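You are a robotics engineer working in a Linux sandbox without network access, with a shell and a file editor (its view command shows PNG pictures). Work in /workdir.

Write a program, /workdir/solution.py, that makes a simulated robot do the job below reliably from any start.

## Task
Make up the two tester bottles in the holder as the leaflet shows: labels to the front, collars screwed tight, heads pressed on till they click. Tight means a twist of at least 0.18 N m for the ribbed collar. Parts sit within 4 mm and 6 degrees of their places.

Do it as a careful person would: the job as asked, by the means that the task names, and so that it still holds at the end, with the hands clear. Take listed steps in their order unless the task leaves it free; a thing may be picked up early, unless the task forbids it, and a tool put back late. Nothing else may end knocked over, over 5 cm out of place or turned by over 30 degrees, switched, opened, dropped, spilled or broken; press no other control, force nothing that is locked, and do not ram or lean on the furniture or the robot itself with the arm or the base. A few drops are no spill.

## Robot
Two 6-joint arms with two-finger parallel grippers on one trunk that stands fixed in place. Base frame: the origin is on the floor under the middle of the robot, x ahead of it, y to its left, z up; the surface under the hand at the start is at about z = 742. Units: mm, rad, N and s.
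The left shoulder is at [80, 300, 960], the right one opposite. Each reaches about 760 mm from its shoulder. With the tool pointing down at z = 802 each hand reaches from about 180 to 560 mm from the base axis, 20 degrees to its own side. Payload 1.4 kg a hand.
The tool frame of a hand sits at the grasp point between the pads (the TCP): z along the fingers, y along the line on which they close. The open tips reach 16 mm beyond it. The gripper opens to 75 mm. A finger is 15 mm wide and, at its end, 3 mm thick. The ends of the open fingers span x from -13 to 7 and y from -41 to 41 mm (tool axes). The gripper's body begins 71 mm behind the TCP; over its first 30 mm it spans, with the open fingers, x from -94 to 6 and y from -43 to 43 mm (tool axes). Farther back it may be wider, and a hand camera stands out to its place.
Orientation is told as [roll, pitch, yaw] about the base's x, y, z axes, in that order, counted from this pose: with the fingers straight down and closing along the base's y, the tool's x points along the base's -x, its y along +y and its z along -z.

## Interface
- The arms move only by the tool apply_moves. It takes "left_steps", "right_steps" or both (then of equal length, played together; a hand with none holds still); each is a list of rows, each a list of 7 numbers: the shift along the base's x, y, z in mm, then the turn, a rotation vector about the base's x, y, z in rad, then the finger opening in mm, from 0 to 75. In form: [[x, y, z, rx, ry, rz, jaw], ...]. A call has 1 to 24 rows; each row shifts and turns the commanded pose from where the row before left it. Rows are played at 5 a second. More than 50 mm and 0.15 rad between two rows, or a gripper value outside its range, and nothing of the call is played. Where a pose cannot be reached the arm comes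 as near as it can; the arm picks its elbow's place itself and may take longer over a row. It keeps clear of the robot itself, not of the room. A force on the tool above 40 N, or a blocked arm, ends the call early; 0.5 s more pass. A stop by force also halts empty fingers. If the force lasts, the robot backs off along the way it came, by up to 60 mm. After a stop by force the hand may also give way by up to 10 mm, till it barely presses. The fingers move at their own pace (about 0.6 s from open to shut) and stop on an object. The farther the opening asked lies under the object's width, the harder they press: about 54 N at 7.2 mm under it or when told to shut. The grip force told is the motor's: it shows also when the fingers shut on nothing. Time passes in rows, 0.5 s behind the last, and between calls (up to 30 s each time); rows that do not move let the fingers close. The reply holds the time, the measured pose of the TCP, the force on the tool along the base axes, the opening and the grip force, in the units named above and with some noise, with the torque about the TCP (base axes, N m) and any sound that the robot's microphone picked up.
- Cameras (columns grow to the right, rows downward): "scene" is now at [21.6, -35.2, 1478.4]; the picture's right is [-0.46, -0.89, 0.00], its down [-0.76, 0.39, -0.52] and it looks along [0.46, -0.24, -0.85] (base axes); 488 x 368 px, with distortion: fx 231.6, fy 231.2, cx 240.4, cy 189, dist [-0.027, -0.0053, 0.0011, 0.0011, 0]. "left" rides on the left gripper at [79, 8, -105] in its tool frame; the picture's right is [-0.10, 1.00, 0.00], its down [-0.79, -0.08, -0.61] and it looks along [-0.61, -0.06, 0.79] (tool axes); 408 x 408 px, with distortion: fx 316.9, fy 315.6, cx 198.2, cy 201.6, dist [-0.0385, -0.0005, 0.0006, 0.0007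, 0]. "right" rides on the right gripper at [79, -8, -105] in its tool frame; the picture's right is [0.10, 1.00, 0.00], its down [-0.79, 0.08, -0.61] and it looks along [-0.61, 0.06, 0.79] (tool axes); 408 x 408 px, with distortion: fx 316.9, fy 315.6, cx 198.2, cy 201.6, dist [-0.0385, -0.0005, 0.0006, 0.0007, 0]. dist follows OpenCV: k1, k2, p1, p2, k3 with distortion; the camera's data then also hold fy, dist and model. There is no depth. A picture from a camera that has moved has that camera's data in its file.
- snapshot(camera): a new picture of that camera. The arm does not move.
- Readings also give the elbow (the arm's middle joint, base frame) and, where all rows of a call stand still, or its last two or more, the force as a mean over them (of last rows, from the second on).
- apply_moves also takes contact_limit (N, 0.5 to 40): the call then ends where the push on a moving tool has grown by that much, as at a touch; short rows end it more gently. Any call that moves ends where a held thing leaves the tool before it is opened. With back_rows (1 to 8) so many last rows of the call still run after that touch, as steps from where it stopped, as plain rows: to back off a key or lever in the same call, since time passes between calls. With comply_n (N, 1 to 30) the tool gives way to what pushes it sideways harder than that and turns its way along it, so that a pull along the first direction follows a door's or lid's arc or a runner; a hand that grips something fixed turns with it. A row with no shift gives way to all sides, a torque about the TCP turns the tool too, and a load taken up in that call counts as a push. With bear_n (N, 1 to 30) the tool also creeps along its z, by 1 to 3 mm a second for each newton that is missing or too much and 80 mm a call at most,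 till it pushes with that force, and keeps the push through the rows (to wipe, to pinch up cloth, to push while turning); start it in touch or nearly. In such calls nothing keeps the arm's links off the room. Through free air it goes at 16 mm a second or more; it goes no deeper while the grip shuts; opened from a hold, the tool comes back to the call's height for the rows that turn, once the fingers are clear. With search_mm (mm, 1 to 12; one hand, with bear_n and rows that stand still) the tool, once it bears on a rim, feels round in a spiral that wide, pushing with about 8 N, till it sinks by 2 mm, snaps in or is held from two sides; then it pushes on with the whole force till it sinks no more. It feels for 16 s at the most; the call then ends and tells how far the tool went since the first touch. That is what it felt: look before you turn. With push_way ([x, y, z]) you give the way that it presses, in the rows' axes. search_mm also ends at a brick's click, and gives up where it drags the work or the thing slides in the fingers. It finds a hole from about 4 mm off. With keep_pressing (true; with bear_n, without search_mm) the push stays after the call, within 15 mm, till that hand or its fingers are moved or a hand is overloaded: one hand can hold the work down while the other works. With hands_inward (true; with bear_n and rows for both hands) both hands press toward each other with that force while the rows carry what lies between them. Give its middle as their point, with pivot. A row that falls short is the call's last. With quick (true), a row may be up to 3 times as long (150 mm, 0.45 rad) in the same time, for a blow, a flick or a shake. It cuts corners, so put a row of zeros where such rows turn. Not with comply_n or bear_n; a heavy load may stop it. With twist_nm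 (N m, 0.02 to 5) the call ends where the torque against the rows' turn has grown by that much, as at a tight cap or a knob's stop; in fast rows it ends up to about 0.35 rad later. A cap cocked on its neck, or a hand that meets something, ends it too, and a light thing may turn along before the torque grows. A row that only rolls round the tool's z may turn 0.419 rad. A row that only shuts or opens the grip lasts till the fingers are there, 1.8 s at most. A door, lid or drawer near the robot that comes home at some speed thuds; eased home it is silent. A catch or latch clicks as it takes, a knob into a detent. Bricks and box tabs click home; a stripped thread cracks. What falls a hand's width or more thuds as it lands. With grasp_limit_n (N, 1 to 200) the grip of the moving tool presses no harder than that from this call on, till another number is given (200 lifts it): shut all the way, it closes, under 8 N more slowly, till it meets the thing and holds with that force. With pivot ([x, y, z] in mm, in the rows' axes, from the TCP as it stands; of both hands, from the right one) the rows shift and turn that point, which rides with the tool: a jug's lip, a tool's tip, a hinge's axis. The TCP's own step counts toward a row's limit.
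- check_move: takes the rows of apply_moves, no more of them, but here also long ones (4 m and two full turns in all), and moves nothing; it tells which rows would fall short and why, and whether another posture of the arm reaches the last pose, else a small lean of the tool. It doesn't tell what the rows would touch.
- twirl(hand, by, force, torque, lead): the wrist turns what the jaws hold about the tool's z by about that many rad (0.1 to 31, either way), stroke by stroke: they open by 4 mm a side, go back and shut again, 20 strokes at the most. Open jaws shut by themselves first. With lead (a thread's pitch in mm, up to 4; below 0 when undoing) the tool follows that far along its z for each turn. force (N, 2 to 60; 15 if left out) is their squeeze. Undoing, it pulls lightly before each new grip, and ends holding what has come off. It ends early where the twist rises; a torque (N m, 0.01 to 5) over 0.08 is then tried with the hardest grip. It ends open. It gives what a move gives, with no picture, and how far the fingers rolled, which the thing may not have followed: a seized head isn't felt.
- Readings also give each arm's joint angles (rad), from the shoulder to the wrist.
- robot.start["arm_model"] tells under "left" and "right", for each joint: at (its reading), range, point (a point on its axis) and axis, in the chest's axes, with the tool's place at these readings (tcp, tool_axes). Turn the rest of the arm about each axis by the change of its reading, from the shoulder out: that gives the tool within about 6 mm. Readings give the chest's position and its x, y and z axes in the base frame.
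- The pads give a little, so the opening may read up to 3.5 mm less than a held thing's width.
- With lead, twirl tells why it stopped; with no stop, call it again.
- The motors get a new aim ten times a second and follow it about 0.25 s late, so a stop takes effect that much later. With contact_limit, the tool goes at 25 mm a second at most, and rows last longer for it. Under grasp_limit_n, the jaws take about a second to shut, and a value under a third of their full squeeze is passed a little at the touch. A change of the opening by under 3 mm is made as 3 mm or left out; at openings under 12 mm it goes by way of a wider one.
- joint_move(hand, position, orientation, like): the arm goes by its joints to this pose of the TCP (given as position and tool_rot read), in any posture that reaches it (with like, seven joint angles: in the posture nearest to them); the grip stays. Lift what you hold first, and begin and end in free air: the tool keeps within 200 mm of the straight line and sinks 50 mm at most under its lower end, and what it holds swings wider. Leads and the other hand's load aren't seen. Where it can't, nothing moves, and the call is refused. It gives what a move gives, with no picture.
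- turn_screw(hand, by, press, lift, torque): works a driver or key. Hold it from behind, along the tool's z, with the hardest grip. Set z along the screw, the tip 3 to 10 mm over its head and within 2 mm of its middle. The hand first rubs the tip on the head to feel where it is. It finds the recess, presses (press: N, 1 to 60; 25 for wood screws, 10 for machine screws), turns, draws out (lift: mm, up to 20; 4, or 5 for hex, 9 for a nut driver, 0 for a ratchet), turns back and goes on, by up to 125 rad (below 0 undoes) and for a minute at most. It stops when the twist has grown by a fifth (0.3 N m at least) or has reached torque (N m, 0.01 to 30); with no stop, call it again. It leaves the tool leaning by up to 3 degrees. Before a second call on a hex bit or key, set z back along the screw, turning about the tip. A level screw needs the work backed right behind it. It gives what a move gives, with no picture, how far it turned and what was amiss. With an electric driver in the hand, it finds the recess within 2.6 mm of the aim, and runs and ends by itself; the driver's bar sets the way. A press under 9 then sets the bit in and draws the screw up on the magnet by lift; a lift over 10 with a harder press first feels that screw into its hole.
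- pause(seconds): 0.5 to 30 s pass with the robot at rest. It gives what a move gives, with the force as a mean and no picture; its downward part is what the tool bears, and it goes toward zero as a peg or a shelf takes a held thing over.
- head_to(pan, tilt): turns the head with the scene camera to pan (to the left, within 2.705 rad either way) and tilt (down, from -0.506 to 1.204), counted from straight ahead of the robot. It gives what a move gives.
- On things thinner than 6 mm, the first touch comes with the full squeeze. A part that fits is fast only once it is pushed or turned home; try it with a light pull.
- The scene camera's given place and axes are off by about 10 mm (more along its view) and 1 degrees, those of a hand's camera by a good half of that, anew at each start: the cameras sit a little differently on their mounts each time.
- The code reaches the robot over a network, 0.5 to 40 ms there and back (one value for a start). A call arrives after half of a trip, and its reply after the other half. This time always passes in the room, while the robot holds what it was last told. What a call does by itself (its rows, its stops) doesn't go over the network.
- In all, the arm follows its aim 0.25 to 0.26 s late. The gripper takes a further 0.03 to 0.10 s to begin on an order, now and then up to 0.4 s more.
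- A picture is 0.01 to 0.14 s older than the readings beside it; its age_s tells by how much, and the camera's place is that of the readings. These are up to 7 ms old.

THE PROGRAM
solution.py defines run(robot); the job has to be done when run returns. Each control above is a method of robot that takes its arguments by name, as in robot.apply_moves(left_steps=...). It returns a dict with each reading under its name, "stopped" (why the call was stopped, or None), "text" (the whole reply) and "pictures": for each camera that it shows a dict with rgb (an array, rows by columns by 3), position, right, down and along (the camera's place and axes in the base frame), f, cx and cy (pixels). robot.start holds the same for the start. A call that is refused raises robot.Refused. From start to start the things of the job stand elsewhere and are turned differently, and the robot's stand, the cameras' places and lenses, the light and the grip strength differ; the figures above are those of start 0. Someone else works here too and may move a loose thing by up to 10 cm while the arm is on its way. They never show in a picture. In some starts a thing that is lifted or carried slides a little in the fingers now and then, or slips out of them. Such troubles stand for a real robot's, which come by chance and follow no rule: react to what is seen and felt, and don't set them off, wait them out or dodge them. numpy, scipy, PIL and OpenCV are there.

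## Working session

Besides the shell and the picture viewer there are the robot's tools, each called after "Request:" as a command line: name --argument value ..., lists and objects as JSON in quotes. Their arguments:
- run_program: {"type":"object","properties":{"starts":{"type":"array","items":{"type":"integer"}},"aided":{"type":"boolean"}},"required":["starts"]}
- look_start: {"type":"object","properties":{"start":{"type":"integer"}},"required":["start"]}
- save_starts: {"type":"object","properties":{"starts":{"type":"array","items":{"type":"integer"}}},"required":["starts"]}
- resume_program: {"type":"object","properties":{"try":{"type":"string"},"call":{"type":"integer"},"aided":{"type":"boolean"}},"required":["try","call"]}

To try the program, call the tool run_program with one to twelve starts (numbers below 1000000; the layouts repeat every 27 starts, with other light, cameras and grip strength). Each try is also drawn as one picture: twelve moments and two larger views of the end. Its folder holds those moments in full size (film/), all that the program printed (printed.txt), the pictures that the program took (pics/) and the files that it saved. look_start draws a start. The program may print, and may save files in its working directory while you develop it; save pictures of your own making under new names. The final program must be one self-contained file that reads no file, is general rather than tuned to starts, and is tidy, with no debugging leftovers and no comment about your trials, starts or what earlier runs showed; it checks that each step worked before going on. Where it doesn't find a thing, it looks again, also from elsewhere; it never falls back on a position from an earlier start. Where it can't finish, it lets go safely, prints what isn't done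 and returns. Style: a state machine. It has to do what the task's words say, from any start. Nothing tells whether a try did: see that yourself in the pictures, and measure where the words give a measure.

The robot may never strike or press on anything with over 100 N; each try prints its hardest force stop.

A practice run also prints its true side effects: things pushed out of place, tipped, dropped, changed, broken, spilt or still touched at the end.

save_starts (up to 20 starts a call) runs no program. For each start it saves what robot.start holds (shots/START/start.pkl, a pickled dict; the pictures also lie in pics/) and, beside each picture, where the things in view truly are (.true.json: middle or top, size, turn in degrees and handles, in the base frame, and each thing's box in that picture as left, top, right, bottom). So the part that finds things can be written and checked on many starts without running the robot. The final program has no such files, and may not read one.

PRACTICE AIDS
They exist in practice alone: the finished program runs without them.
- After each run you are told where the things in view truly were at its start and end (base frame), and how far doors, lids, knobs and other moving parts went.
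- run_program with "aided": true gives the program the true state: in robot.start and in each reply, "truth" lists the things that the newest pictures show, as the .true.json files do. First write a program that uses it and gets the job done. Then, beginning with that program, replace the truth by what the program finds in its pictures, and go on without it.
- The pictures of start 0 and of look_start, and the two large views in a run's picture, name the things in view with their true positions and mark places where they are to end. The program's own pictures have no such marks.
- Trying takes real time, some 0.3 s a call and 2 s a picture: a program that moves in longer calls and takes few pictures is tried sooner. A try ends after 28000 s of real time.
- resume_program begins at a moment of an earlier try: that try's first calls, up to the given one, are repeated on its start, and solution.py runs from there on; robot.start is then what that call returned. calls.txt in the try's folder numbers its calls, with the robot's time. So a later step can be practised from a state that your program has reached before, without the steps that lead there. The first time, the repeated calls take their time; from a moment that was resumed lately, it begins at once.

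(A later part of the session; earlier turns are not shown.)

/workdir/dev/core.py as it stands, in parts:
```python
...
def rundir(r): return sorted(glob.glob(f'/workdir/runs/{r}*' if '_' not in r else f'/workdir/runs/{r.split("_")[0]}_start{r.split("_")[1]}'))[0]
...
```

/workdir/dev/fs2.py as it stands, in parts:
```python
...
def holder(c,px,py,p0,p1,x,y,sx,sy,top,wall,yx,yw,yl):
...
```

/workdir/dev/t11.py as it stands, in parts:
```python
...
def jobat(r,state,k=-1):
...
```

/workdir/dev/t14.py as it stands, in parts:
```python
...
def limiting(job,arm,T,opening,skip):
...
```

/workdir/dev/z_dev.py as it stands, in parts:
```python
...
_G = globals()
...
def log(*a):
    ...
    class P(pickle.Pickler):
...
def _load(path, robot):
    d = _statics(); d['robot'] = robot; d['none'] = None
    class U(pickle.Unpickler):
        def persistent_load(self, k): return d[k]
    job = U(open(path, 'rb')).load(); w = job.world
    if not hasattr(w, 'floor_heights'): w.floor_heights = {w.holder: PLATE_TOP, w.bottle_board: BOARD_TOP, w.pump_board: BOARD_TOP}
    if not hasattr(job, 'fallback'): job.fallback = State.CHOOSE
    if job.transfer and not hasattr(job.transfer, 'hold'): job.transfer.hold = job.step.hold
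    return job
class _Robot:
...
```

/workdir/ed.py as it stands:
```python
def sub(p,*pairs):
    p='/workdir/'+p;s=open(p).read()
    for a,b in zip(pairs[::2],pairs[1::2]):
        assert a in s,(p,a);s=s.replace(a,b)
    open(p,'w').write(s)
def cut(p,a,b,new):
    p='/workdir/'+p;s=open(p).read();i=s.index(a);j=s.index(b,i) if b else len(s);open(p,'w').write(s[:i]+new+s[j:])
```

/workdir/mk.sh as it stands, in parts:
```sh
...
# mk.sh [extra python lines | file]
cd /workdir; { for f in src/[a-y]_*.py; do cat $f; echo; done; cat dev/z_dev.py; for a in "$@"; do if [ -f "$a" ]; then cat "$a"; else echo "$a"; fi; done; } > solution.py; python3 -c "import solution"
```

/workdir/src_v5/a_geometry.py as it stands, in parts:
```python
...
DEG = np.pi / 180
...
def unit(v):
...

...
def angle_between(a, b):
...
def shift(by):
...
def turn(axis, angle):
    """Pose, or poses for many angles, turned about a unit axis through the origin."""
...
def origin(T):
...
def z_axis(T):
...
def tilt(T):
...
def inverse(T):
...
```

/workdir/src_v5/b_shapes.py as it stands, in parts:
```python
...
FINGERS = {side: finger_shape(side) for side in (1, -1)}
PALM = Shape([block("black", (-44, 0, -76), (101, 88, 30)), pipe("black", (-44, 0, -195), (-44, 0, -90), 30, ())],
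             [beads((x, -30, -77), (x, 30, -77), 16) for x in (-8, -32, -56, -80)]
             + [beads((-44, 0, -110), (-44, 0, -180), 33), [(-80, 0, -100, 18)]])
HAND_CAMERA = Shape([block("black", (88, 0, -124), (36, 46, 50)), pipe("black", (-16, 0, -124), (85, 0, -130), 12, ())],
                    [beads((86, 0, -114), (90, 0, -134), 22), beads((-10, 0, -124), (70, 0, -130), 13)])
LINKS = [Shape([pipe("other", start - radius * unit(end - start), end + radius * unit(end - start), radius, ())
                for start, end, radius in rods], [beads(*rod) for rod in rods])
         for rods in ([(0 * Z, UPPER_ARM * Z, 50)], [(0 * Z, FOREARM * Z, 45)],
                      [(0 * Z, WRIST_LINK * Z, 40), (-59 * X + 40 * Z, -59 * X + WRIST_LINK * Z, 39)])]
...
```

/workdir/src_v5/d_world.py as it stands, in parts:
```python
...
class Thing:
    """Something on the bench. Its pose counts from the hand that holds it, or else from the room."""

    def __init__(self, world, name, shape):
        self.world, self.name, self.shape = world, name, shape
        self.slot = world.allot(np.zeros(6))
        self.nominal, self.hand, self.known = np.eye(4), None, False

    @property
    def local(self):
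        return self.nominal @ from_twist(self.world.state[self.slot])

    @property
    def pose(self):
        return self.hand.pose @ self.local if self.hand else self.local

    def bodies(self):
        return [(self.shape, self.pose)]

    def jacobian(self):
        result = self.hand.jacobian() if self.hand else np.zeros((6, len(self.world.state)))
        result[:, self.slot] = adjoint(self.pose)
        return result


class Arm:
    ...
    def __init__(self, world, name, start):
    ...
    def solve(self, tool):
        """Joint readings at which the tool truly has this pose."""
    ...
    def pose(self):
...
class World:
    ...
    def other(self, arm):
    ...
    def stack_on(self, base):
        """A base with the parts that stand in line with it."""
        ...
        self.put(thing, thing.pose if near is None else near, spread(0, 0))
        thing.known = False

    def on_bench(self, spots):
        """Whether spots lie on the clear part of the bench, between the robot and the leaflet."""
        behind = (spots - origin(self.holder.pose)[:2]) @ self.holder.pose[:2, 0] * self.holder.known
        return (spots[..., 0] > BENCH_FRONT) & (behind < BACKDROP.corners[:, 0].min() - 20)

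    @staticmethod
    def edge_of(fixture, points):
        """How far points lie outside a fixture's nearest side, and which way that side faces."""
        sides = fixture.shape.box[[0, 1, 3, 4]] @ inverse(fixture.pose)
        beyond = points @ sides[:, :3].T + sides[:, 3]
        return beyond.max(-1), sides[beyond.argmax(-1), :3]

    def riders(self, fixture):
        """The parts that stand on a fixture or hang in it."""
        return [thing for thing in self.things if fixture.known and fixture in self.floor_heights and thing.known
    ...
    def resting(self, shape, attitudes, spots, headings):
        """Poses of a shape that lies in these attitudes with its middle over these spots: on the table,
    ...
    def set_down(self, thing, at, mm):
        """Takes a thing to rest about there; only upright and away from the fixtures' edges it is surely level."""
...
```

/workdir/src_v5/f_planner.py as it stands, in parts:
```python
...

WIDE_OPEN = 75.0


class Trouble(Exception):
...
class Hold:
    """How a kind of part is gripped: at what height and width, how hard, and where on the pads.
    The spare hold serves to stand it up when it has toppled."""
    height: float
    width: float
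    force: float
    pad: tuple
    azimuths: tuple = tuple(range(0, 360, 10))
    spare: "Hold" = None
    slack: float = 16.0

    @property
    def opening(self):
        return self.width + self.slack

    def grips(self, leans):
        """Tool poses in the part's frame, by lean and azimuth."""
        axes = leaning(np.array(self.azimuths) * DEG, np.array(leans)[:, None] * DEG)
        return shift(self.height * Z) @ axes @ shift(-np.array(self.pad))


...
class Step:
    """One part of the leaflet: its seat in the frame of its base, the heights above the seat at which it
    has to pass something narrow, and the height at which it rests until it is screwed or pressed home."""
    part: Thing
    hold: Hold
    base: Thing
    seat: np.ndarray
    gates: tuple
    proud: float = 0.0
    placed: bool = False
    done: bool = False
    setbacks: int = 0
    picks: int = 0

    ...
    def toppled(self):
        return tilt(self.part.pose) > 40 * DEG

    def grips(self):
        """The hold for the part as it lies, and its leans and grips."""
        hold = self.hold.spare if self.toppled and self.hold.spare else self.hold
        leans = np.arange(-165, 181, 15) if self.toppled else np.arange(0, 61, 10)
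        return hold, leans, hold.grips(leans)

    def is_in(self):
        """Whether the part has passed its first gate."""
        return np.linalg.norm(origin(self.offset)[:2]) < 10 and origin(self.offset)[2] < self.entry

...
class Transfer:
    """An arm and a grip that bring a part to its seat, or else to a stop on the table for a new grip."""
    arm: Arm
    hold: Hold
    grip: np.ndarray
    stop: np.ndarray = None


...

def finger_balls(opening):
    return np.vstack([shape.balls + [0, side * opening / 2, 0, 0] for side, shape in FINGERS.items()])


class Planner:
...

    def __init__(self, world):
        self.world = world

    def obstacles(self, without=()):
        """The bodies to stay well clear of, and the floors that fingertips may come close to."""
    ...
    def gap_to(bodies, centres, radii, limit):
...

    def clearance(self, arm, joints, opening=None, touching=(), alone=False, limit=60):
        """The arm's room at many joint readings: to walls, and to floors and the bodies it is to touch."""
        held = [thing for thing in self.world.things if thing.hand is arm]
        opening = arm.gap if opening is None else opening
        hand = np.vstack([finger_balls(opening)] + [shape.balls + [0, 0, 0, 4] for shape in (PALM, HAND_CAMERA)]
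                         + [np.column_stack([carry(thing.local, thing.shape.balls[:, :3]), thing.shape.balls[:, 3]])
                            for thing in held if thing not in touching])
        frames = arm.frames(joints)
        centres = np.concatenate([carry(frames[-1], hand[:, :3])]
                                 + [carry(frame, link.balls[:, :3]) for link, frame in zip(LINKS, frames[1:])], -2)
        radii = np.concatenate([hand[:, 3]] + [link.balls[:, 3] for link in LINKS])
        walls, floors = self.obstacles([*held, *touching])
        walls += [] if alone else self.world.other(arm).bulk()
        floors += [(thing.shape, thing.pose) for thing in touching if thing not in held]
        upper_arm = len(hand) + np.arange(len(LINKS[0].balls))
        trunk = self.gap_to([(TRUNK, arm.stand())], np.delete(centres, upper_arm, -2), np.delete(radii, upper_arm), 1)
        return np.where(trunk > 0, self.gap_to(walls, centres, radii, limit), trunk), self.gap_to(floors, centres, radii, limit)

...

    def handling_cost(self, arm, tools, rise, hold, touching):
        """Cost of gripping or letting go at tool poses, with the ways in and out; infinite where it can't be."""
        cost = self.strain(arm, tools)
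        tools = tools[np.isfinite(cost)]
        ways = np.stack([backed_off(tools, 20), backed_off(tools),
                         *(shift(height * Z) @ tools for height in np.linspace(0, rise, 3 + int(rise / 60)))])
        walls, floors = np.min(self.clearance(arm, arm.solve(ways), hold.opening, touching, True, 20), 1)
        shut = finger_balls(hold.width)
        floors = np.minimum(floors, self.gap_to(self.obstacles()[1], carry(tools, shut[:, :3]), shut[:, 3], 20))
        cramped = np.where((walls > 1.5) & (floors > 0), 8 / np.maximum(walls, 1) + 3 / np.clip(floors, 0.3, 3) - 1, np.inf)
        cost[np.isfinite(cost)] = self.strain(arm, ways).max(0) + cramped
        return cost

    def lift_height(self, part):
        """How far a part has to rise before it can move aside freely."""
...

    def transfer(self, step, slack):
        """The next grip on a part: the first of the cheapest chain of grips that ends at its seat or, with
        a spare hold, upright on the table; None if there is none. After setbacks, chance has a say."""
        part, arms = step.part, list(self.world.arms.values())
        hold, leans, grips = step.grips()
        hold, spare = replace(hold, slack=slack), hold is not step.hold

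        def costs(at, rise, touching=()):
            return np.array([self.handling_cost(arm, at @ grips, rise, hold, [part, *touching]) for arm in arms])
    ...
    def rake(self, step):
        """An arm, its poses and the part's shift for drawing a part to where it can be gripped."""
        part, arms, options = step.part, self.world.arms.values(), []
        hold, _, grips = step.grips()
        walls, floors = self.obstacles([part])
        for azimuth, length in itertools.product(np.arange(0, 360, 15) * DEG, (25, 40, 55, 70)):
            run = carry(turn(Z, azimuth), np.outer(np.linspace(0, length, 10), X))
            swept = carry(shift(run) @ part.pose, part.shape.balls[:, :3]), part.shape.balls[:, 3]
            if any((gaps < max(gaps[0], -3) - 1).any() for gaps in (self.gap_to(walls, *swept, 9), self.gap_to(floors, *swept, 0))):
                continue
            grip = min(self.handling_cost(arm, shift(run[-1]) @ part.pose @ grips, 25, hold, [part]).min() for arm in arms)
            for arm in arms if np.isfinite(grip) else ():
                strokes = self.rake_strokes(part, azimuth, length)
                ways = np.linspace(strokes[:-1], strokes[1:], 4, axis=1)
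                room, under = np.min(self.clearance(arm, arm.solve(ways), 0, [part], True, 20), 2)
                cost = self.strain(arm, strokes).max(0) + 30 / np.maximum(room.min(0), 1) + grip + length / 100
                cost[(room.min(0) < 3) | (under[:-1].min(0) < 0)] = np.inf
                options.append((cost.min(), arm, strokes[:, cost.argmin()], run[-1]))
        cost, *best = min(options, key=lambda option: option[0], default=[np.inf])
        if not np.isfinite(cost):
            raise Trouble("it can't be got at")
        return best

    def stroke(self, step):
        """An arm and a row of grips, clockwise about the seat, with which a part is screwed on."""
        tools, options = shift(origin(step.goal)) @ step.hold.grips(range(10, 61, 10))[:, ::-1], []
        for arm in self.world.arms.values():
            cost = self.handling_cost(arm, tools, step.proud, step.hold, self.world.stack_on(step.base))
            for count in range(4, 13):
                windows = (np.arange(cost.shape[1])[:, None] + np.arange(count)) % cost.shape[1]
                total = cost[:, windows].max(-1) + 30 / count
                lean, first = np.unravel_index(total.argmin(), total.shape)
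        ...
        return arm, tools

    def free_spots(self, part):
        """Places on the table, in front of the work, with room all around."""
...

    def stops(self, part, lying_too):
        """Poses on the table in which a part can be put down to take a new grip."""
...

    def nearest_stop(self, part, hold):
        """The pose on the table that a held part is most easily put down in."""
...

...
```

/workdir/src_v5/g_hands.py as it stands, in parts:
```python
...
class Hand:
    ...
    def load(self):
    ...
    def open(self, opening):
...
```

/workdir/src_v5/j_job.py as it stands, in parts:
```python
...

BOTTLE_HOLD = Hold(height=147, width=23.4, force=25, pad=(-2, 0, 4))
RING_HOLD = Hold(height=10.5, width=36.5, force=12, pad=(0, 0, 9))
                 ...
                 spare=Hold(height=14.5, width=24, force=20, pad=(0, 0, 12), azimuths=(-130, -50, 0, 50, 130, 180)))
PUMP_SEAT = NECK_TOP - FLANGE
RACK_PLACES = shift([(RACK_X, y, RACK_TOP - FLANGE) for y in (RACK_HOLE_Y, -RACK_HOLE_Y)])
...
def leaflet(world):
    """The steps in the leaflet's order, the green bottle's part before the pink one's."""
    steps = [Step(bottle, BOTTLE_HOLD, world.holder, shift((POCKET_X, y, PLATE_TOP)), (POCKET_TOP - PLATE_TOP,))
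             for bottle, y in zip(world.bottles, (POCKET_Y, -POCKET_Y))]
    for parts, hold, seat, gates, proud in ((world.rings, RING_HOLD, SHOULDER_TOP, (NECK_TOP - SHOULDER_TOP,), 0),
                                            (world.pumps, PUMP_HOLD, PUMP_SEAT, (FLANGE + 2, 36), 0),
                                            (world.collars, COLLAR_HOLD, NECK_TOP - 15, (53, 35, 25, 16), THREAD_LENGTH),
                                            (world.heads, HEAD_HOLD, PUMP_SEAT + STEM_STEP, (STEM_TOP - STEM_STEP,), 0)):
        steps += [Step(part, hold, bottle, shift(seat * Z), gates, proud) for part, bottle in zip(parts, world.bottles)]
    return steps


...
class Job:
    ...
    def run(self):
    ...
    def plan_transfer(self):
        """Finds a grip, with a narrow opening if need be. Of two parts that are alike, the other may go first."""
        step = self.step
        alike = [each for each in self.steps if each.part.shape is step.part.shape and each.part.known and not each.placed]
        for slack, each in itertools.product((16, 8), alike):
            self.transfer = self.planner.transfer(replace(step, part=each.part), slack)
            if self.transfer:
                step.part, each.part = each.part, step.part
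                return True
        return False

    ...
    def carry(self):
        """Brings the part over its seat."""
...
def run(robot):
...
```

```bash
cd /workdir && cat > /tmp/e.py <<'E'
from ed import *
sub('src/d_world.py',
'''    def bodies(self):
        """The fingers, whose outline the arm's own camera is set by."""
        tool = self.pose
        return [(shape, tool @ shift(side * self.gap / 2 * Y)) for side, shape in FINGERS.items()]

    def bulk(self):
        frames = self.frames(self.joints)
        return self.bodies() + [(PALM, frames[-1]), (HAND_CAMERA, frames[-1]), *zip(LINKS, frames[1:])]
''','''    def bulk_at(self, joints, gap):
        _, *links, tool = self.frames(joints)
        fingers = [(shape, tool @ shift(side * gap / 2 * Y)) for side, shape in FINGERS.items()]
        return [*fingers, (PALM, tool), (HAND_CAMERA, tool), *zip(LINKS, links)]

    def bulk(self):
        return self.bulk_at(self.joints, self.gap)

    def bodies(self):
        """The fingers, whose outline the arm's own camera is set by."""
        return self.bulk()[:2]
''')
F='src/f_planner.py'
sub(F,'''WIDE_OPEN = 75.0
''','''WIDE_OPEN = 75.0
USUAL_LEANS, ALL_LEANS = np.arange(0, 61, 10), np.arange(-165, 181, 15)
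''',
'''    The spare hold serves to stand it up when it has toppled."""''','''    A spare hold only serves to bring it to where a proper one can be taken."""''',
'''    spare: "Hold" = None
''','''    spare: bool = False
''',
'''    part: Thing
    hold: Hold
    base''','''    part: Thing
    holds: tuple
    base''',
'''    @property
    def entry(self):''','''    @property
    def hold(self):
        return self.holds[0]

    @property
    def entry(self):''')
cut(F,'    def grips(self):\n        """The hold for','    def is_in','''    def choices(self):
        """The holds to try in turn on the part as it lies, each with its leans."""
        return [(replace(hold, slack=slack), ALL_LEANS if self.toppled or hold.spare else USUAL_LEANS)
                for hold in sorted(self.holds, key=lambda hold: hold.spare != self.toppled) for slack in (hold.slack, 8)]

''')
cut(F,'    """An arm and a grip that bring','def finger_balls','''    """An arm and a grip that bring a part to its seat, or else to a stop for a new grip: on the table,
    or in the air, where the other hand takes it over with the sequel."""
    arm: Arm
    hold: Hold
    grip: np.ndarray
    stop: np.ndarray = None
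    sequel: "Transfer" = None


def backed_off(tool, mm=45):
    """Where the tool comes from and leaves to: back along the fingers and, in their plane, somewhat up."""
    return tool @ shift(mm * unit(0.6 * tool[..., 2, :3] * (X + Z) - Z))


''')
sub(F,'touching=(), alone=False, limit=60):','touching=(), mate=None, limit=60):',
'''to walls, and to floors and the bodies it is to touch."""''','''to walls, and to floors and the bodies it is to touch.
        The other arm is where it stands, unless its bodies are given as the mate."""''',
'walls += [] if alone else self.world.other(arm).bulk()','walls += self.world.other(arm).bulk() if mate is None else mate',
'def handling_cost(self, arm, tools, rise, hold, touching):','def handling_cost(self, arm, tools, rise, hold, touching, mate=()):',
'''        tools = tools[np.isfinite(cost)]
''','''        tools, mate = tools[np.isfinite(cost)], [(shape, poses[np.isfinite(cost)]) for shape, poses in mate]
''',
'hold.opening, touching, True, 20), 1)','hold.opening, touching, mate, 20), 1)',
'self.gap_to(self.obstacles()[1], carry(tools','self.gap_to(self.obstacles()[1] + mate, carry(tools',
'0, [part], True, 20), 2)','0, [part], [], 20), 2)',
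'''        hold, _, grips = step.grips()
''','''        hold, leans = step.choices()[0]
        grips = hold.grips(leans)
''')
cut(F,'    def transfer(self','    @staticmethod\n    def rake_strokes','''    def grip_costs(self, tools, rise, hold, touching):
        return np.array([self.handling_cost(arm, tools, rise, hold, touching) for arm in self.arms])

    def ways_on(self, step, hold, grips, stops):
        """What it costs each arm to bring a part on with each grip: first straight to its seat, then by way
        of each stop and the cheapest chain of grips from there."""
        seats = self.grip_costs(step.goal @ grips, step.entry + self.HOVER, hold, [step.part, *self.world.stack_on(step.base)])
        at_stops = np.reshape([self.grip_costs(stop @ grips, 30, hold, [step.part]) for stop in stops], (-1, *seats.shape))
        if hold.spare:
            return np.concatenate([seats[None] + np.inf, at_stops])
        if step.part.shape.round:
            seats[:] = seats.min(2, keepdims=True)
        after = np.inf
        for _ in range(3):
            onward = np.minimum(seats, (at_stops + after).min(0, initial=np.inf))
            after = 2 + (at_stops + onward).min((1, 2, 3), keepdims=True)
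        return np.concatenate([seats[None], at_stops + after])

    def transfer(self, step, hold, leans):
        """The cheapest way to take a part up with a hold; None if there is none. After setbacks, chance has a say."""
        part, grips, stops = step.part, hold.grips(leans), []
        picks = self.grip_costs(part.pose @ grips, self.lift_height(part), hold, [part])
        picks += (((leans - 30) / 40) ** 2).clip(0, 1)[:, None] + self.world.random.uniform(0, step.setbacks, picks.shape)
        if not np.isfinite(picks.min()):
            return None
        costs = picks + self.ways_on(step, hold, grips, stops)
        if costs.min() > 7:
            stops = self.stops(part)
            costs = picks + self.ways_on(step, hold, grips, stops)
        if not np.isfinite(costs.min()):
            return self.handover(step, hold, grips.reshape(-1, 4, 4), picks.reshape(2, -1))
        stop, arm, lean, azimuth = np.unravel_index(costs.argmin(), costs.shape)
        return Transfer(self.arms[arm], hold, grips[lean, azimuth], [None, *stops][stop])

    def meetings(self, giver, grips, takes, count=40000):
        """Random poses of a part in the air, each with a grip for the giver and one for the other hand that both can reach."""
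        random, middle = self.world.random, (330, 0, origin(self.world.table.pose)[2] + 320)
        grip, take = random.integers(len(grips), size=count), random.integers(len(takes), size=count)
        places = pose(Rotation.from_quat(random.normal(size=(count, 4))).as_matrix(), middle + random.uniform(-60, 60, (count, 3)))
        places = places @ shift(-origin(takes[take]))
        strain = self.strain(giver, places @ grips[grip]) + self.strain(self.world.other(giver), places @ takes[take])
        able = np.flatnonzero((strain < 5) & (angle_between(z_axis(grips[grip]), z_axis(takes[take])) > 70 * DEG))[:1500]
        return places[able], grip[able], take[able]

    def handover(self, step, hold, grips, picks):
        """The cheapest way to hold a part out so that the other hand can take it properly; None if there is none."""
        part, stops, takes, options = step.part, self.stops(step.part), step.hold.grips(USUAL_LEANS), [(np.inf, None)]
        ways, takes = self.ways_on(step, step.hold, takes, stops).reshape(len(stops) + 1, 2, -1), takes.reshape(-1, 4, 4)
        for giver, taker, before, after in zip(self.arms, self.arms[::-1], picks, (ways[:, 1], ways[:, 0])):
            given, taken = np.flatnonzero(np.isfinite(before)), np.flatnonzero(np.isfinite(after.min(0)))
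            if not len(given) or not len(taken):
                continue
            places, grip, take = self.meetings(giver, grips[given], takes[taken])
            grip, take = given[grip], taken[take]
            giving, taking = places @ grips[grip], places @ takes[take]
            costs = (before[grip] + after.min(0)[take]
                     + self.handling_cost(giver, giving, 0, hold, [part], taker.bulk_at(taker.solve(taking), step.hold.width))
                     + self.handling_cost(taker, taking, 0, step.hold, [part], giver.bulk_at(giver.solve(giving), hold.width)))
            for best in np.argsort(costs)[:1]:
                sequel = Transfer(taker, step.hold, takes[take[best]], [None, *stops][after[:, take[best]].argmin()])
                options.append((costs[best], Transfer(giver, hold, grips[grip[best]], places[best], sequel)))
        return min(options, key=lambda option: option[0])[1]

''')
sub(F,'''    def __init__(self, world):
        self.world = world

    def obstacles''','''    def __init__(self, world):
        self.world, self.arms = world, list(world.arms.values())

    def obstacles''',
'part, arms, options = step.part, self.world.arms.values(), []','part, options = step.part, []',
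'hold, [part]).min() for arm in arms)','hold, [part]).min() for arm in self.arms)',
'for arm in arms if np.isfinite(grip)','for arm in self.arms if np.isfinite(grip)',
'''        for arm in self.world.arms.values():
            cost = self.handling_cost(arm, tools, step.proud''','''        for arm in self.arms:
            cost = self.handling_cost(arm, tools, step.proud''',
'grip = min(self.handling_cost(arm, shift(run[-1]) @ part.pose @ grips, 25, hold, [part]).min() for arm in self.arms)','grip = self.grip_costs(shift(run[-1]) @ part.pose @ grips, 25, hold, [part]).min()')
cut(F,'    def stops(self','    def nearest_stop','''    def stops(self, part, lying_too=False):
        """Poses on the table in which a part can be put down."""
        spots = self.free_spots(part)
        spots = [spots[np.linalg.norm(spots[:, :2] - wish, axis=1).argmin()]
                 for wish in ((340, 0), (380, 160), (380, -160), (380, 340), (380, -340)) if len(spots)]
        return np.reshape([shift(spot) @ turn(Z, np.arange(0, 360, 30) * DEG) @ attitude for spot in spots
                           for attitude in part.shape.attitudes if lying_too or tilt(attitude) < 0.1], (-1, 4, 4))

''')
J='src/j_job.py'
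cut(J,'BOTTLE_HOLD =','PUMP_SEAT','''BOTTLE_HOLDS = (Hold(height=147, width=23.4, force=25, pad=(-2, 0, 4)),)
RING_HOLDS = (Hold(height=10.5, width=36.5, force=12, pad=(0, 0, 9)),)
PUMP_HOLDS = (Hold(height=166, width=11.4, force=20, pad=(-1, 0, 6)),
              Hold(height=128, width=13.6, force=20, pad=(0, 0, 11), spare=True),
              *(Hold(height=height, width=5.1, force=20, pad=(0, 0, 12), spare=True) for height in (95, 55, 15)))
COLLAR_HOLDS = (Hold(height=13, width=32, force=20, pad=(-1, 0, 7)),
                Hold(height=10, width=32, force=20, pad=(0, 0, 10.5), spare=True))
HEAD_HOLDS = (Hold(height=16, width=24, force=30, pad=(-1, 0, 6), azimuths=(-20, -10, 0, 10, 20, 160, 170, 180, 190, 200)),
              Hold(height=14.5, width=24, force=20, pad=(0, 0, 12), azimuths=(-130, -50, 0, 50, 130, 180), spare=True),
              Hold(height=3, width=16.6, force=20, pad=(0, 0, 11), spare=True))
''')
sub(J,'BOTTLE_HOLD,','BOTTLE_HOLDS,','RING_HOLD,','RING_HOLDS,','PUMP_HOLD,','PUMP_HOLDS,','COLLAR_HOLD,','COLLAR_HOLDS,','HEAD_HOLD,','HEAD_HOLDS,',
'for parts, hold, seat, gates, proud in (','for parts, holds, seat, gates, proud in (','\n                                            (world.','\n                                             (world.',
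'Step(part, hold, bottle','Step(part, holds, bottle',
'''        for slack, each in itertools.product((16, 8), alike):
            self.transfer = self.planner.transfer(replace(step, part=each.part), slack)
            if self.transfer:
                step.part, each.part = each.part, step.part
                return True
''','''        for choices in zip(*(each.choices() for each in alike)):
            for each, choice in zip(alike, choices):
                self.transfer = self.planner.transfer(replace(step, part=each.part), *choice)
                if self.transfer:
                    step.part, each.part = each.part, step.part
                    return True
''','Finds a grip, with a narrow opening if need be. Of','Finds a grip. Of')
sub('dev/z_dev.py',"    if job.transfer and not hasattr(job.transfer, 'hold'): job.transfer.hold = job.step.hold\n","    for i, s in enumerate(job.steps): s.holds = (BOTTLE_HOLDS, RING_HOLDS, PUMP_HOLDS, COLLAR_HOLDS, HEAD_HOLDS)[i // 2]\n",
"def persistent_load(self, k): return d[k]","def persistent_load(self, k): return _G[k + 'S'][0] if k.endswith('_HOLD') else d[k]")
E
PYTHONPATH=. python3 /tmp/e.py && ./mk.sh && cd dev && cat > t18.py <<'E'
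from t14 import *
def desc(tr):
    if not tr: return None
    return f"{tr.arm.name} h{tr.hold.height} s{tr.hold.slack} lean{180-tilt(tr.grip)/DEG:.0f}"+(f" stop{origin(tr.stop).round()} ax{z_axis(tr.stop).round(1)}" if tr.stop is not None else ' seat')+(' => '+desc(tr.sequel) if tr.sequel else '')
def why(job):
    w=job.world; st=job.step; p=st.part; P=job.planner; top=origin(w.table.pose)[2]
    print(p.name,'mid',carry(p.pose,p.shape.middle)-top*Z,'axis',z_axis(p.pose),'x',p.pose[:3,0])
    for hold,leans in st.choices():
        grips=hold.grips(leans); o=f' h{hold.height} s{hold.slack}'
        for arm in w.arms.values():
            T=p.pose@grips; s=P.strain(arm,T); c=P.handling_cost(arm,T,P.lift_height(p),hold,[p])
            o+=f' | {arm.name[0]} {np.isfinite(s).sum()}/{np.isfinite(c).sum()} c{c.min():.1f}'
            if np.isfinite(s).any() and not np.isfinite(c).any():
                a,b=P.clearance(arm,arm.solve(T[np.isfinite(s)]),hold.opening,[p],[],20); i=np.minimum(a,b).argmax()
                o+=f' w{a[i]:.0f} f{b[i]:.0f} {limiting(job,arm,T[np.isfinite(s)][i],hold.opening,[p])[1:]}'
        t=time.time(); tr=P.transfer(st,hold,leans); print(o,'->',desc(tr),round(time.time()-t,1))
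        if tr: return tr
if __name__=='__main__':
  for r in sys.argv[1:]:
    print(r,end=' '); why(jobat(r,'PICK',-1))
E
python3 t18.py 035_56 025_5 $(for d in ../runs/034_*; do echo 034_${d##*start}; done) 2>&1 | cut -c1-260
```

```text
035_56 head mid [ 374.36 -381.18   17.11] axis [0.41 0.11 0.9 ] x [-0.85  0.42  0.33]
Traceback (most recent call last):
  File "/workdir/dev/t18.py", line 20, in <module>
    print(r,end=' '); why(jobat(r,'PICK',-1))
                      ~~~^^^^^^^^^^^^^^^^^^^^
  File "/workdir/dev/t18.py", line 16, in why
    t=time.time(); tr=P.transfer(st,hold,leans); print(o,'->',desc(tr),round(time.time()-t,1))
                      ~~~~~~~~~~^^^^^^^^^^^^^^^
  File "/workdir/src/f_planner.py", line 197, in transfer
    picks = self.grip_costs(part.pose @ grips, self.lift_height(part), hold, [part])
  File "/workdir/src/f_planner.py", line 177, in grip_costs
    return np.array([self.handling_cost(arm, tools, rise, hold, touching) for arm in self.arms])
                                                                                     ^^^^^^^^^
AttributeError: 'Planner' object has no attribute 'arms'
```

```bash
cd /workdir && python3 -c "
from ed import *
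sub('dev/z_dev.py',\"    if not hasattr(job, 'fallback')\",\"    job.planner.arms = list(w.arms.values())\n    if not hasattr(job, 'fallback')\")" && cd dev && python3 t18.py 035_56 025_5 $(for d in ../runs/034_*; do echo 034_${d##*start}; done | grep -v _35) 2>&1 | cut -c1-260
```

```text
035_56 head mid [ 374.36 -381.18   17.11] axis [0.41 0.11 0.9 ] x [-0.85  0.42  0.33]
 h16 s16.0 | l 0/0 cinf | r 35/0 cinf w12 f3 ('fing', 'post') -> None 0.0
 h16 s8 | l 0/0 cinf | r 35/0 cinf w20 f1 ('palm', 'post') -> None 0.0
 h14.5 s16.0 | l 2/0 cinf w4 f-45 ('link', 'pu1') | r 27/2 c1.2 -> None 7.0
 h14.5 s8 | l 2/0 cinf w4 f-45 ('link', 'pu1') | r 27/2 c3.3 -> None 6.8
 h3 s16.0 | l 7/0 cinf w20 f-45 ('link', 'ho') | r 190/0 cinf w5 f-0 ('link', 'bar') -> None 0.2
 h3 s8 | l 7/0 cinf w20 f-45 ('link', 'ho') | r 190/0 cinf w20 f-1 ('cam', 'trunk') -> None 0.2
025_5 head mid [ 353.13 -498.47   18.3 ] axis [0. 0. 1.] x [ 0.99 -0.16 -0.  ]
 h16 s16.0 | l 0/0 cinf | r 35/15 c0.7 -> right h16 s16.0 lean30 seat 0.1
034_31 pink bottle mid [634.82 387.38  16.51] axis [ 0.09  0.99 -0.09] x [-0.01 -0.09 -1.  ]
 h147 s16.0 | l 124/0 cinf w8 f-8 ('link', 'back') | r 0/0 cinf -> None 0.1
 h147 s8 | l 124/0 cinf w10 f-7 ('link', 'back') | r 0/0 cinf -> None 0.1
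034_32 head mid [ 358.36 -498.45   18.64] axis [0. 0. 1.] x [ 0.99 -0.16 -0.  ]
 h16 s16.0 | l 0/0 cinf | r 35/15 c0.7 -> right h16 s16.0 lean30 seat 0.1
034_33 head mid [ 382.61 -348.67   18.58] axis [0. 0. 1.] x [ 0.97 -0.23 -0.  ]
 h16 s16.0 | l 0/0 cinf | r 35/13 c0.7 -> right h16 s16.0 lean40 seat 0.1
034_34 pump mid [ 624.08 -270.02    6.99] axis [0.25 0.97 0.04] x [-0.01 -0.04  1.  ]
 h128 s16.0 | l 0/0 cinf | r 120/0 cinf w-1 f-4 ('fing', 'back') -> None 0.1
 h128 s8 | l 0/0 cinf | r 120/0 cinf w2 f-2 ('fing', 'back') -> None 0.1
 h95 s16.0 | l 0/0 cinf | r 119/0 cinf w3 f-3 ('fing', 'back') -> None 0.1
 h95 s8 | l 0/0 cinf | r 119/0 cinf w7 f-1 ('fing', 'back') -> None 0.1
 h55 s16.0 | l 0/0 cinf | r 118/0 cinf w4 f-5 ('fing', 'back') -> None 0.1
 h55 s8 | l 0/0 cinf | r 118/0 cinf w7 f-3 ('fing', 'back') -> None 0.1
 h15 s16.0 | l 0/0 cinf | r 115/0 cinf w-4 f-6 ('link', 'bar') -> None 0.1
 h15 s8 | l 0/0 cinf | r 115/0 cinf w-4 f-4 ('link', 'bar') -> None 0.1
 h166 s16.0 | l 0/0 cinf | r 123/0 cinf w-3 f-6 ('fing', 'back') -> None 0.2
 h166 s8 | l 0/0 cinf | r 123/0 cinf w1 f-4 ('fing', 'back') -> None 0.1
034_36 head mid [270.9  -17.7    6.94] axis [-0.51 -0.73  0.45] x [ 0.86 -0.49  0.17]
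 h14.5 s16.0 | l 20/0 cinf w20 f-2 ('fing', 'trunk') | r 17/0 cinf w-0 f-2 ('link', 'pu1') -> None 0.0
 h14.5 s8 | l 20/0 cinf w20 f-1 ('fing', 'trunk') | r 17/0 cinf w-0 f-1 ('link', 'pu1') -> None 0.0
 h3 s16.0 | l 136/2 c10.3 | r 98/2 c9.6 -> None 17.5
 h3 s8 | l 136/2 c10.3 | r 98/2 c9.6 -> None 17.8
 h16 s16.0 | l 15/0 cinf w-70 f-14 ('palm', 'trunk') | r 32/0 cinf w9 f-12 ('palm', 'ho') -> None 0.0
 h16 s8 | l 15/0 cinf w-70 f-10 ('palm', 'trunk') | r 32/0 cinf w9 f-9 ('palm', 'ho') -> None 0.0
034_37 collar mid [300.85 -46.86  11.75] axis [ 0.02  0.01 -1.  ] x [-0.09 -1.   -0.01]
 h10 s16.0 | l 164/81 c0.5 | r 195/91 c0.6 -> left h10 s16.0 lean180 stop[ 375.   -6. 1051.] ax[ 0.8 -0.6 -0.2] => right h13 s16.0 lean60 seat 24.5
034_39 pump mid [524.1   -5.27  15.14] axis [ 0.39  0.87 -0.31] x [0.13 0.28 0.95]
 h128 s16.0 | l 89/0 cinf w-2 f-3 ('fing', 'ho') | r 136/0 cinf w-8 f-5 ('palm', 'pibo') -> None 0.3
 h128 s8 | l 89/0 cinf w-2 f-3 ('palm', 'pibo') | r 136/0 cinf w-8 f-4 ('palm', 'pibo') -> None 0.3
 h95 s16.0 | l 84/0 cinf w-2 f1 ('palm', 'pibo') | r 136/0 cinf w-5 f-3 ('palm', 'pibo') -> None 0.3
 h95 s8 | l 84/0 cinf w-2 f-1 ('palm', 'pibo') | r 136/0 cinf w-5 f-2 ('palm', 'pibo') -> None 0.3
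 h55 s16.0 | l 77/0 cinf w-3 f7 ('fing', 'co1') | r 136/0 cinf w-2 f1 ('fing', 'co1') -> None 0.3
 h55 s8 | l 77/0 cinf w-2 f3 ('fing', 'co1') | r 136/0 cinf w-1 f3 ('fing', 'co1') -> None 0.2
 h15 s16.0 | l 66/3 c2.4 | r 135/14 c1.6 -> left h15 s16.0 lean105 stop[295. 140. 920.] ax[ 0.2 -0.8  0.5] => right h166 s16.0 lean50 seat 2.4
034_42 head mid [ 445.69 -457.75   18.7 ] axis [0. 0. 1.] x [ 0.99 -0.11 -0.  ]
 h16 s16.0 | l 0/0 cinf | r 35/16 c0.6 -> right h16 s16.0 lean40 seat 0.1
034_43 pump mid [ 587.11 -240.81   11.08] axis [0.69 0.72 0.06] x [-0.04 -0.04  1.  ]
 h128 s16.0 | l 17/0 cinf w-26 f-6 ('fore', 'grbo') | r 83/1 c12.1 -> right h128 s16.0 lean90 stop[ 310. -135.  876.] ax[-0.2  0.6  0.8] => left h166 s16.0 lean60 seat 2.2
034_44 pump mid [655.38  13.65  22.58] axis [ 0.11  0.97 -0.22] x [0.02 0.22 0.97]
 h128 s16.0 | l 90/8 c1.9 | r 82/0 cinf w-5 f-3 ('fore', 'pu0') -> left h128 s16.0 lean105 stop[315.  97. 999.] ax[ 0.4 -0.7  0.6] => right h166 s16.0 lean50 seat 2.4
034_45 green bottle mid [677.76 177.7   24.44] axis [ 0.99 -0.06 -0.09] x [-0.09 -0.   -1.  ]
 h147 s16.0 | l 112/0 cinf w-6 f-26 ('cam', 'bobo') | r 0/0 cinf -> None 0.2
 h147 s8 | l 112/0 cinf w-6 f-26 ('cam', 'bobo') | r 0/0 cinf -> None 0.2
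```

```bash
cd /workdir && cat > /tmp/e.py <<'E'
from ed import *
F='src/f_planner.py'
sub(F,'if lying_too or tilt(attitude) < 0.1]','if lying_too or tilt(attitude) < TOPPLED]',
'return tilt(self.part.pose) > 40 * DEG','return tilt(self.part.pose) > TOPPLED',
'WIDE_OPEN = 75.0\n','WIDE_OPEN, TOPPLED = 75.0, 40 * DEG\n',
'def meetings(self, giver,','def meetings(self, part, giver,','self.meetings(giver,','self.meetings(part, giver,',
'''        return places[able], grip[able]''','''        able = able[self.gap_to(self.obstacles([part])[0], carry(places[able], part.shape.balls[:, :3]), part.shape.balls[:, 3], 40) > 30]
        return places[able], grip[able]''',
'''        if not np.isfinite(picks.min()):
            return None
''','''        if not np.isfinite(picks.min()):
            return None
        if hold.spare:
            able = np.isfinite(picks.min(0))
            grips, picks = grips[None, able], picks[:, None, able]
''')
E
PYTHONPATH=. python3 /tmp/e.py && cd dev && cat > t21.py <<'E'
from t18 import *
# synthetic: kind attitude_index n
si,ai,n=map(int,sys.argv[1:4]); rnd=np.random.default_rng(int(sys.argv[4]) if len(sys.argv)>4 else 0)
runs=['035_50','035_54','035_55','035_57','035_58','035_59']
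for k in range(n):
    d=rundir(runs[k%6]); c=[l for l in open(d+'/log.txt') if l.startswith(f'== PICK step{si}')][0].split('call')[1].split()[0]
    job=load(f'{d}/st/c{c}_PICK.job',None); L['job']=job; w=job.world; st=job.step; p=st.part; P=job.planner
    while 1:
        spot=np.array([[rnd.uniform(270,420),rnd.uniform(-350,200)]]); T=w.resting(p.shape,p.shape.attitudes[[ai]],spot,rnd.uniform(0,6.3,1))[0]
        wl,fl=P.obstacles([p]); b=carry(T,p.shape.balls[:,:3]),p.shape.balls[:,3]
        if P.gap_to(wl,*b,9)>0 and P.gap_to(fl,*b,9)>-3.5: break
    w.set_down(p,T,1); t=time.time(); tr=None; n_ok=[]
    for ch in st.choices()[::2]:
        n_ok.append(int(np.isfinite(P.grip_costs(p.pose@ch[0].grips(ch[1]),25,ch[0],[p])).sum()))
        tr=P.transfer(st,*ch)
        if tr: break
    print(runs[k%6],spot[0].round(),carry(inverse(w.holder.pose),origin(T))[:2].round(),z_axis(T).round(1),n_ok,desc(tr),round(time.time()-t))
E
(python3 t21.py 8 3 8; python3 t21.py 6 1 6) > /tmp/a.txt 2>&1 & (python3 t21.py 8 1 8;  python3 t21.py 4 0 8) > /tmp/b.txt 2>&1; wait; cat /tmp/a.txt /tmp/b.txt; python3 t18.py 035_56
```

```text
035_50 [ 366. -202.] [-130. -291.] [-0.  0. -1.] [18] right h14.5 s16.0 lean180 stop[ 300.  -65. 1093.] ax[ 0.7  0.7 -0.1] => left h16 s16.0 lean40 seat 8
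035_54 [272.  97.] [-175.  278.] [ 0.  0. -1.] [26] left h14.5 s16.0 lean165 stop[ 332.  -40. 1019.] ax[ 0.2 -1.   0. ] => right h16 s16.0 lean40 seat 8
035_55 [361.  51.] [-121.   23.] [ 0. -0. -1.] [21] right h14.5 s16.0 lean180 stop[ 331.   28. 1112.] ax[-0.1  1.   0.1] => left h16 s16.0 lean30 stop[347.  11. 745.] ax[-0.  0.  1.] 8
035_57 [410.  99.] [-17. 193.] [-0.  0. -1.] [21] left h14.5 s16.0 lean180 stop[ 348.   61. 1120.] ax[ 0.1 -1.   0. ] => right h16 s16.0 lean50 seat 8
035_58 [ 399. -332.] [ -33. -421.] [ 0. -0. -1.] [16] right h14.5 s16.0 lean165 stop[ 359.   28. 1082.] ax[ 0.6  0.8 -0.1] => left h16 s16.0 lean40 seat 8
035_59 [296. 125.] [-198.  268.] [ 0. -0. -1.] [24] right h14.5 s16.0 lean165 stop[ 304.  -65. 1058.] ax[ 0.4  0.7 -0.5] => left h16 s16.0 lean50 stop[348.  14. 747.] ax[-0.2 -0.3  0.9] 9
035_50 [ 315. -118.] [-162. -199.] [-0.  0. -1.] [25] right h14.5 s16.0 lean180 stop[ 300.  -65. 1093.] ax[ 0.7  0.7 -0.1] => left h16 s16.0 lean40 seat 8
035_54 [289.  19.] [-158.  197.] [ 0. -0. -1.] [27] left h14.5 s16.0 lean180 stop[ 351.  -39. 1019.] ax[ 0. -1.  0.] => right h16 s16.0 lean40 stop[320. -13. 756.] ax[ 0. -0.  1.] 9
035_50 [ 366. -202.] [-133. -290.] [-1.  -0.3  0. ] [29] right h10 s16.0 lean90 stop[ 384.   -8. 1032.] ax[-0.9  0.1  0.3] => left h13 s16.0 lean10 seat 14
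035_54 [272.  97.] [-180.  280.] [-0.9  0.5  0. ] [34] left h10 s16.0 lean105 stop[ 344.  -18. 1020.] ax[-0.6 -0.6  0.5] => right h13 s16.0 lean30 seat 13
035_55 [361.  51.] [-118.   23.] [1.  0.3 0. ] [24] left h10 s16.0 lean105 stop[276.   5. 994.] ax[-0.1 -0.7  0.7] => right h13 s16.0 lean30 seat 14
035_57 [410.  99.] [-20. 193.] [-1. -0.  0.] [33] left h10 s16.0 lean90 stop[ 320.   61. 1013.] ax[-0.8 -0.5  0.3] => right h13 s16.0 lean30 seat 11
035_58 [ 399. -332.] [ -31. -417.] [0.1 1.  0. ] [35] right h10 s16.0 lean105 stop[ 339.  -15. 1005.] ax[-0.9  0.3  0.4] => left h13 s16.0 lean10 seat 11
035_59 [296. 125.] [-194.  270.] [1.  0.3 0. ] [21] left h10 s16.0 lean105 stop[ 301.  -25. 1043.] ax[-0.2 -0.5  0.8] => right h13 s16.0 lean40 seat 14
035_50 [ 366. -202.] [-129. -283.] [ 0. -1.  0.] [0, 44] right h3 s16.0 lean120 stop[ 359.   -9. 1106.] ax[-0.4  0.9  0.1] => left h16 s16.0 lean10 stop[327. 171. 737.] ax[-0.  0.  1.] 11
035_54 [272.  97.] [-171.  285.] [-0.7 -0.7  0. ] [0, 42] left h3 s16.0 lean120 stop[ 370.   57. 1021.] ax[-0.  -1.   0.1] => right h16 s16.0 lean50 seat 10
035_55 [361.  51.] [-119.   15.] [-0.  1.  0.] [0, 28] left h3 s16.0 lean105 stop[ 314.  -28. 1061.] ax[-0.2 -0.4  0.9] => right h16 s16.0 lean50 seat 11
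035_57 [410.  99.] [-15. 200.] [-0.2 -1.   0. ] [0, 31] left h3 s16.0 lean120 stop[ 378.  -41. 1068.] ax[-0.4 -0.9  0.3] => right h16 s16.0 lean50 seat 10
035_58 [ 399. -332.] [ -26. -423.] [-0.9  0.3  0. ] [0, 21] right h3 s16.0 lean90 stop[ 318.   15. 1009.] ax[-0.7  0.4  0.5] => left h16 s16.0 lean40 seat 9
035_59 [296. 125.] [-197.  261.] [-0.  1.  0.] [0, 38] left h3 s16.0 lean105 stop[ 354.   26. 1013.] ax[-0.3 -0.7  0.6] => right h16 s16.0 lean20 seat 11
035_50 [ 315. -118.] [-160. -191.] [-0.1 -1.   0. ] [0, 38] right h3 s16.0 lean90 stop[ 317.    8. 1077.] ax[-0.8  0.2  0.5] => left h16 s16.0 lean40 seat 11
035_54 [289.  19.] [-151.  193.] [-0.6  0.8  0. ] [0, 38] left h3 s16.0 lean105 stop[ 309.    3. 1129.] ax[-0.8 -0.5  0.3] => right h16 s16.0 lean30 seat 10
035_50 [ 366. -202.] [ -52. -286.] [-1.  -0.3  0.1] [12] right h128 s16.0 lean90 stop[372. -52. 893.] ax[-0.6  0.2  0.8] => left h166 s16.0 lean40 seat 3
035_54 [272.  97.] [-101.  252.] [-0.9  0.5  0.1] [16] right h128 s16.0 lean120 stop[ 265.  -84. 1016.] ax[0.2 0.7 0.6] => left h166 s16.0 lean60 seat 2
035_55 [296. 125.] [-268.   43.] [1.  0.3 0.1] [14] right h128 s16.0 lean105 stop[ 288. -162.  956.] ax[0.1 0.7 0.7] => left h166 s16.0 lean50 seat 4
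035_57 [289.  19.] [-211.   41.] [0.6 0.8 0.1] [39] right h128 s16.0 lean120 stop[ 258. -162.  980.] ax[0.4 0.8 0.4] => left h166 s16.0 lean60 seat 3
035_58 [324. -36.] [-159.  -34.] [ 0.4 -0.9  0.1] [31] left h128 s16.0 lean120 stop[195.  73. 985.] ax[ 0.8 -0.4  0.4] => right h166 s16.0 lean60 seat 3
035_59 [283. 108.] [-161.  173.] [-0.2  1.   0.1] [23] right h128 s16.0 lean120 stop[218. -59. 951.] ax[0.6 0.6 0.6] => left h166 s16.0 lean60 seat 3
035_50 [ 320. -267.] [-283. -299.] [ 1.  -0.3  0.1] [13] right h128 s16.0 lean105 stop[220. -98. 959.] ax[0.7 0.3 0.6] => left h166 s16.0 lean50 seat 2
035_54 [300. 168.] [-258.  406.] [ 0.7 -0.7  0.1] [27] left h128 s16.0 lean120 stop[ 154.  154. 1008.] ax[ 0.7 -0.7  0.2] => right h166 s16.0 lean60 seat 3
035_56 head mid [ 374.36 -381.18   17.11] axis [0.41 0.11 0.9 ] x [-0.85  0.42  0.33]
 h16 s16.0 | l 0/0 cinf | r 35/0 cinf w12 f3 ('fing', 'post') -> None 0.0
 h16 s8 | l 0/0 cinf | r 35/0 cinf w20 f1 ('palm', 'post') -> None 0.0
 h14.5 s16.0 | l 2/0 cinf w4 f-45 ('link', 'pu1') | r 27/2 c1.2 -> right h14.5 s16.0 lean60 stop[324. 160. 752.] ax[ 0.3 -0.   0.9] 0.7
```

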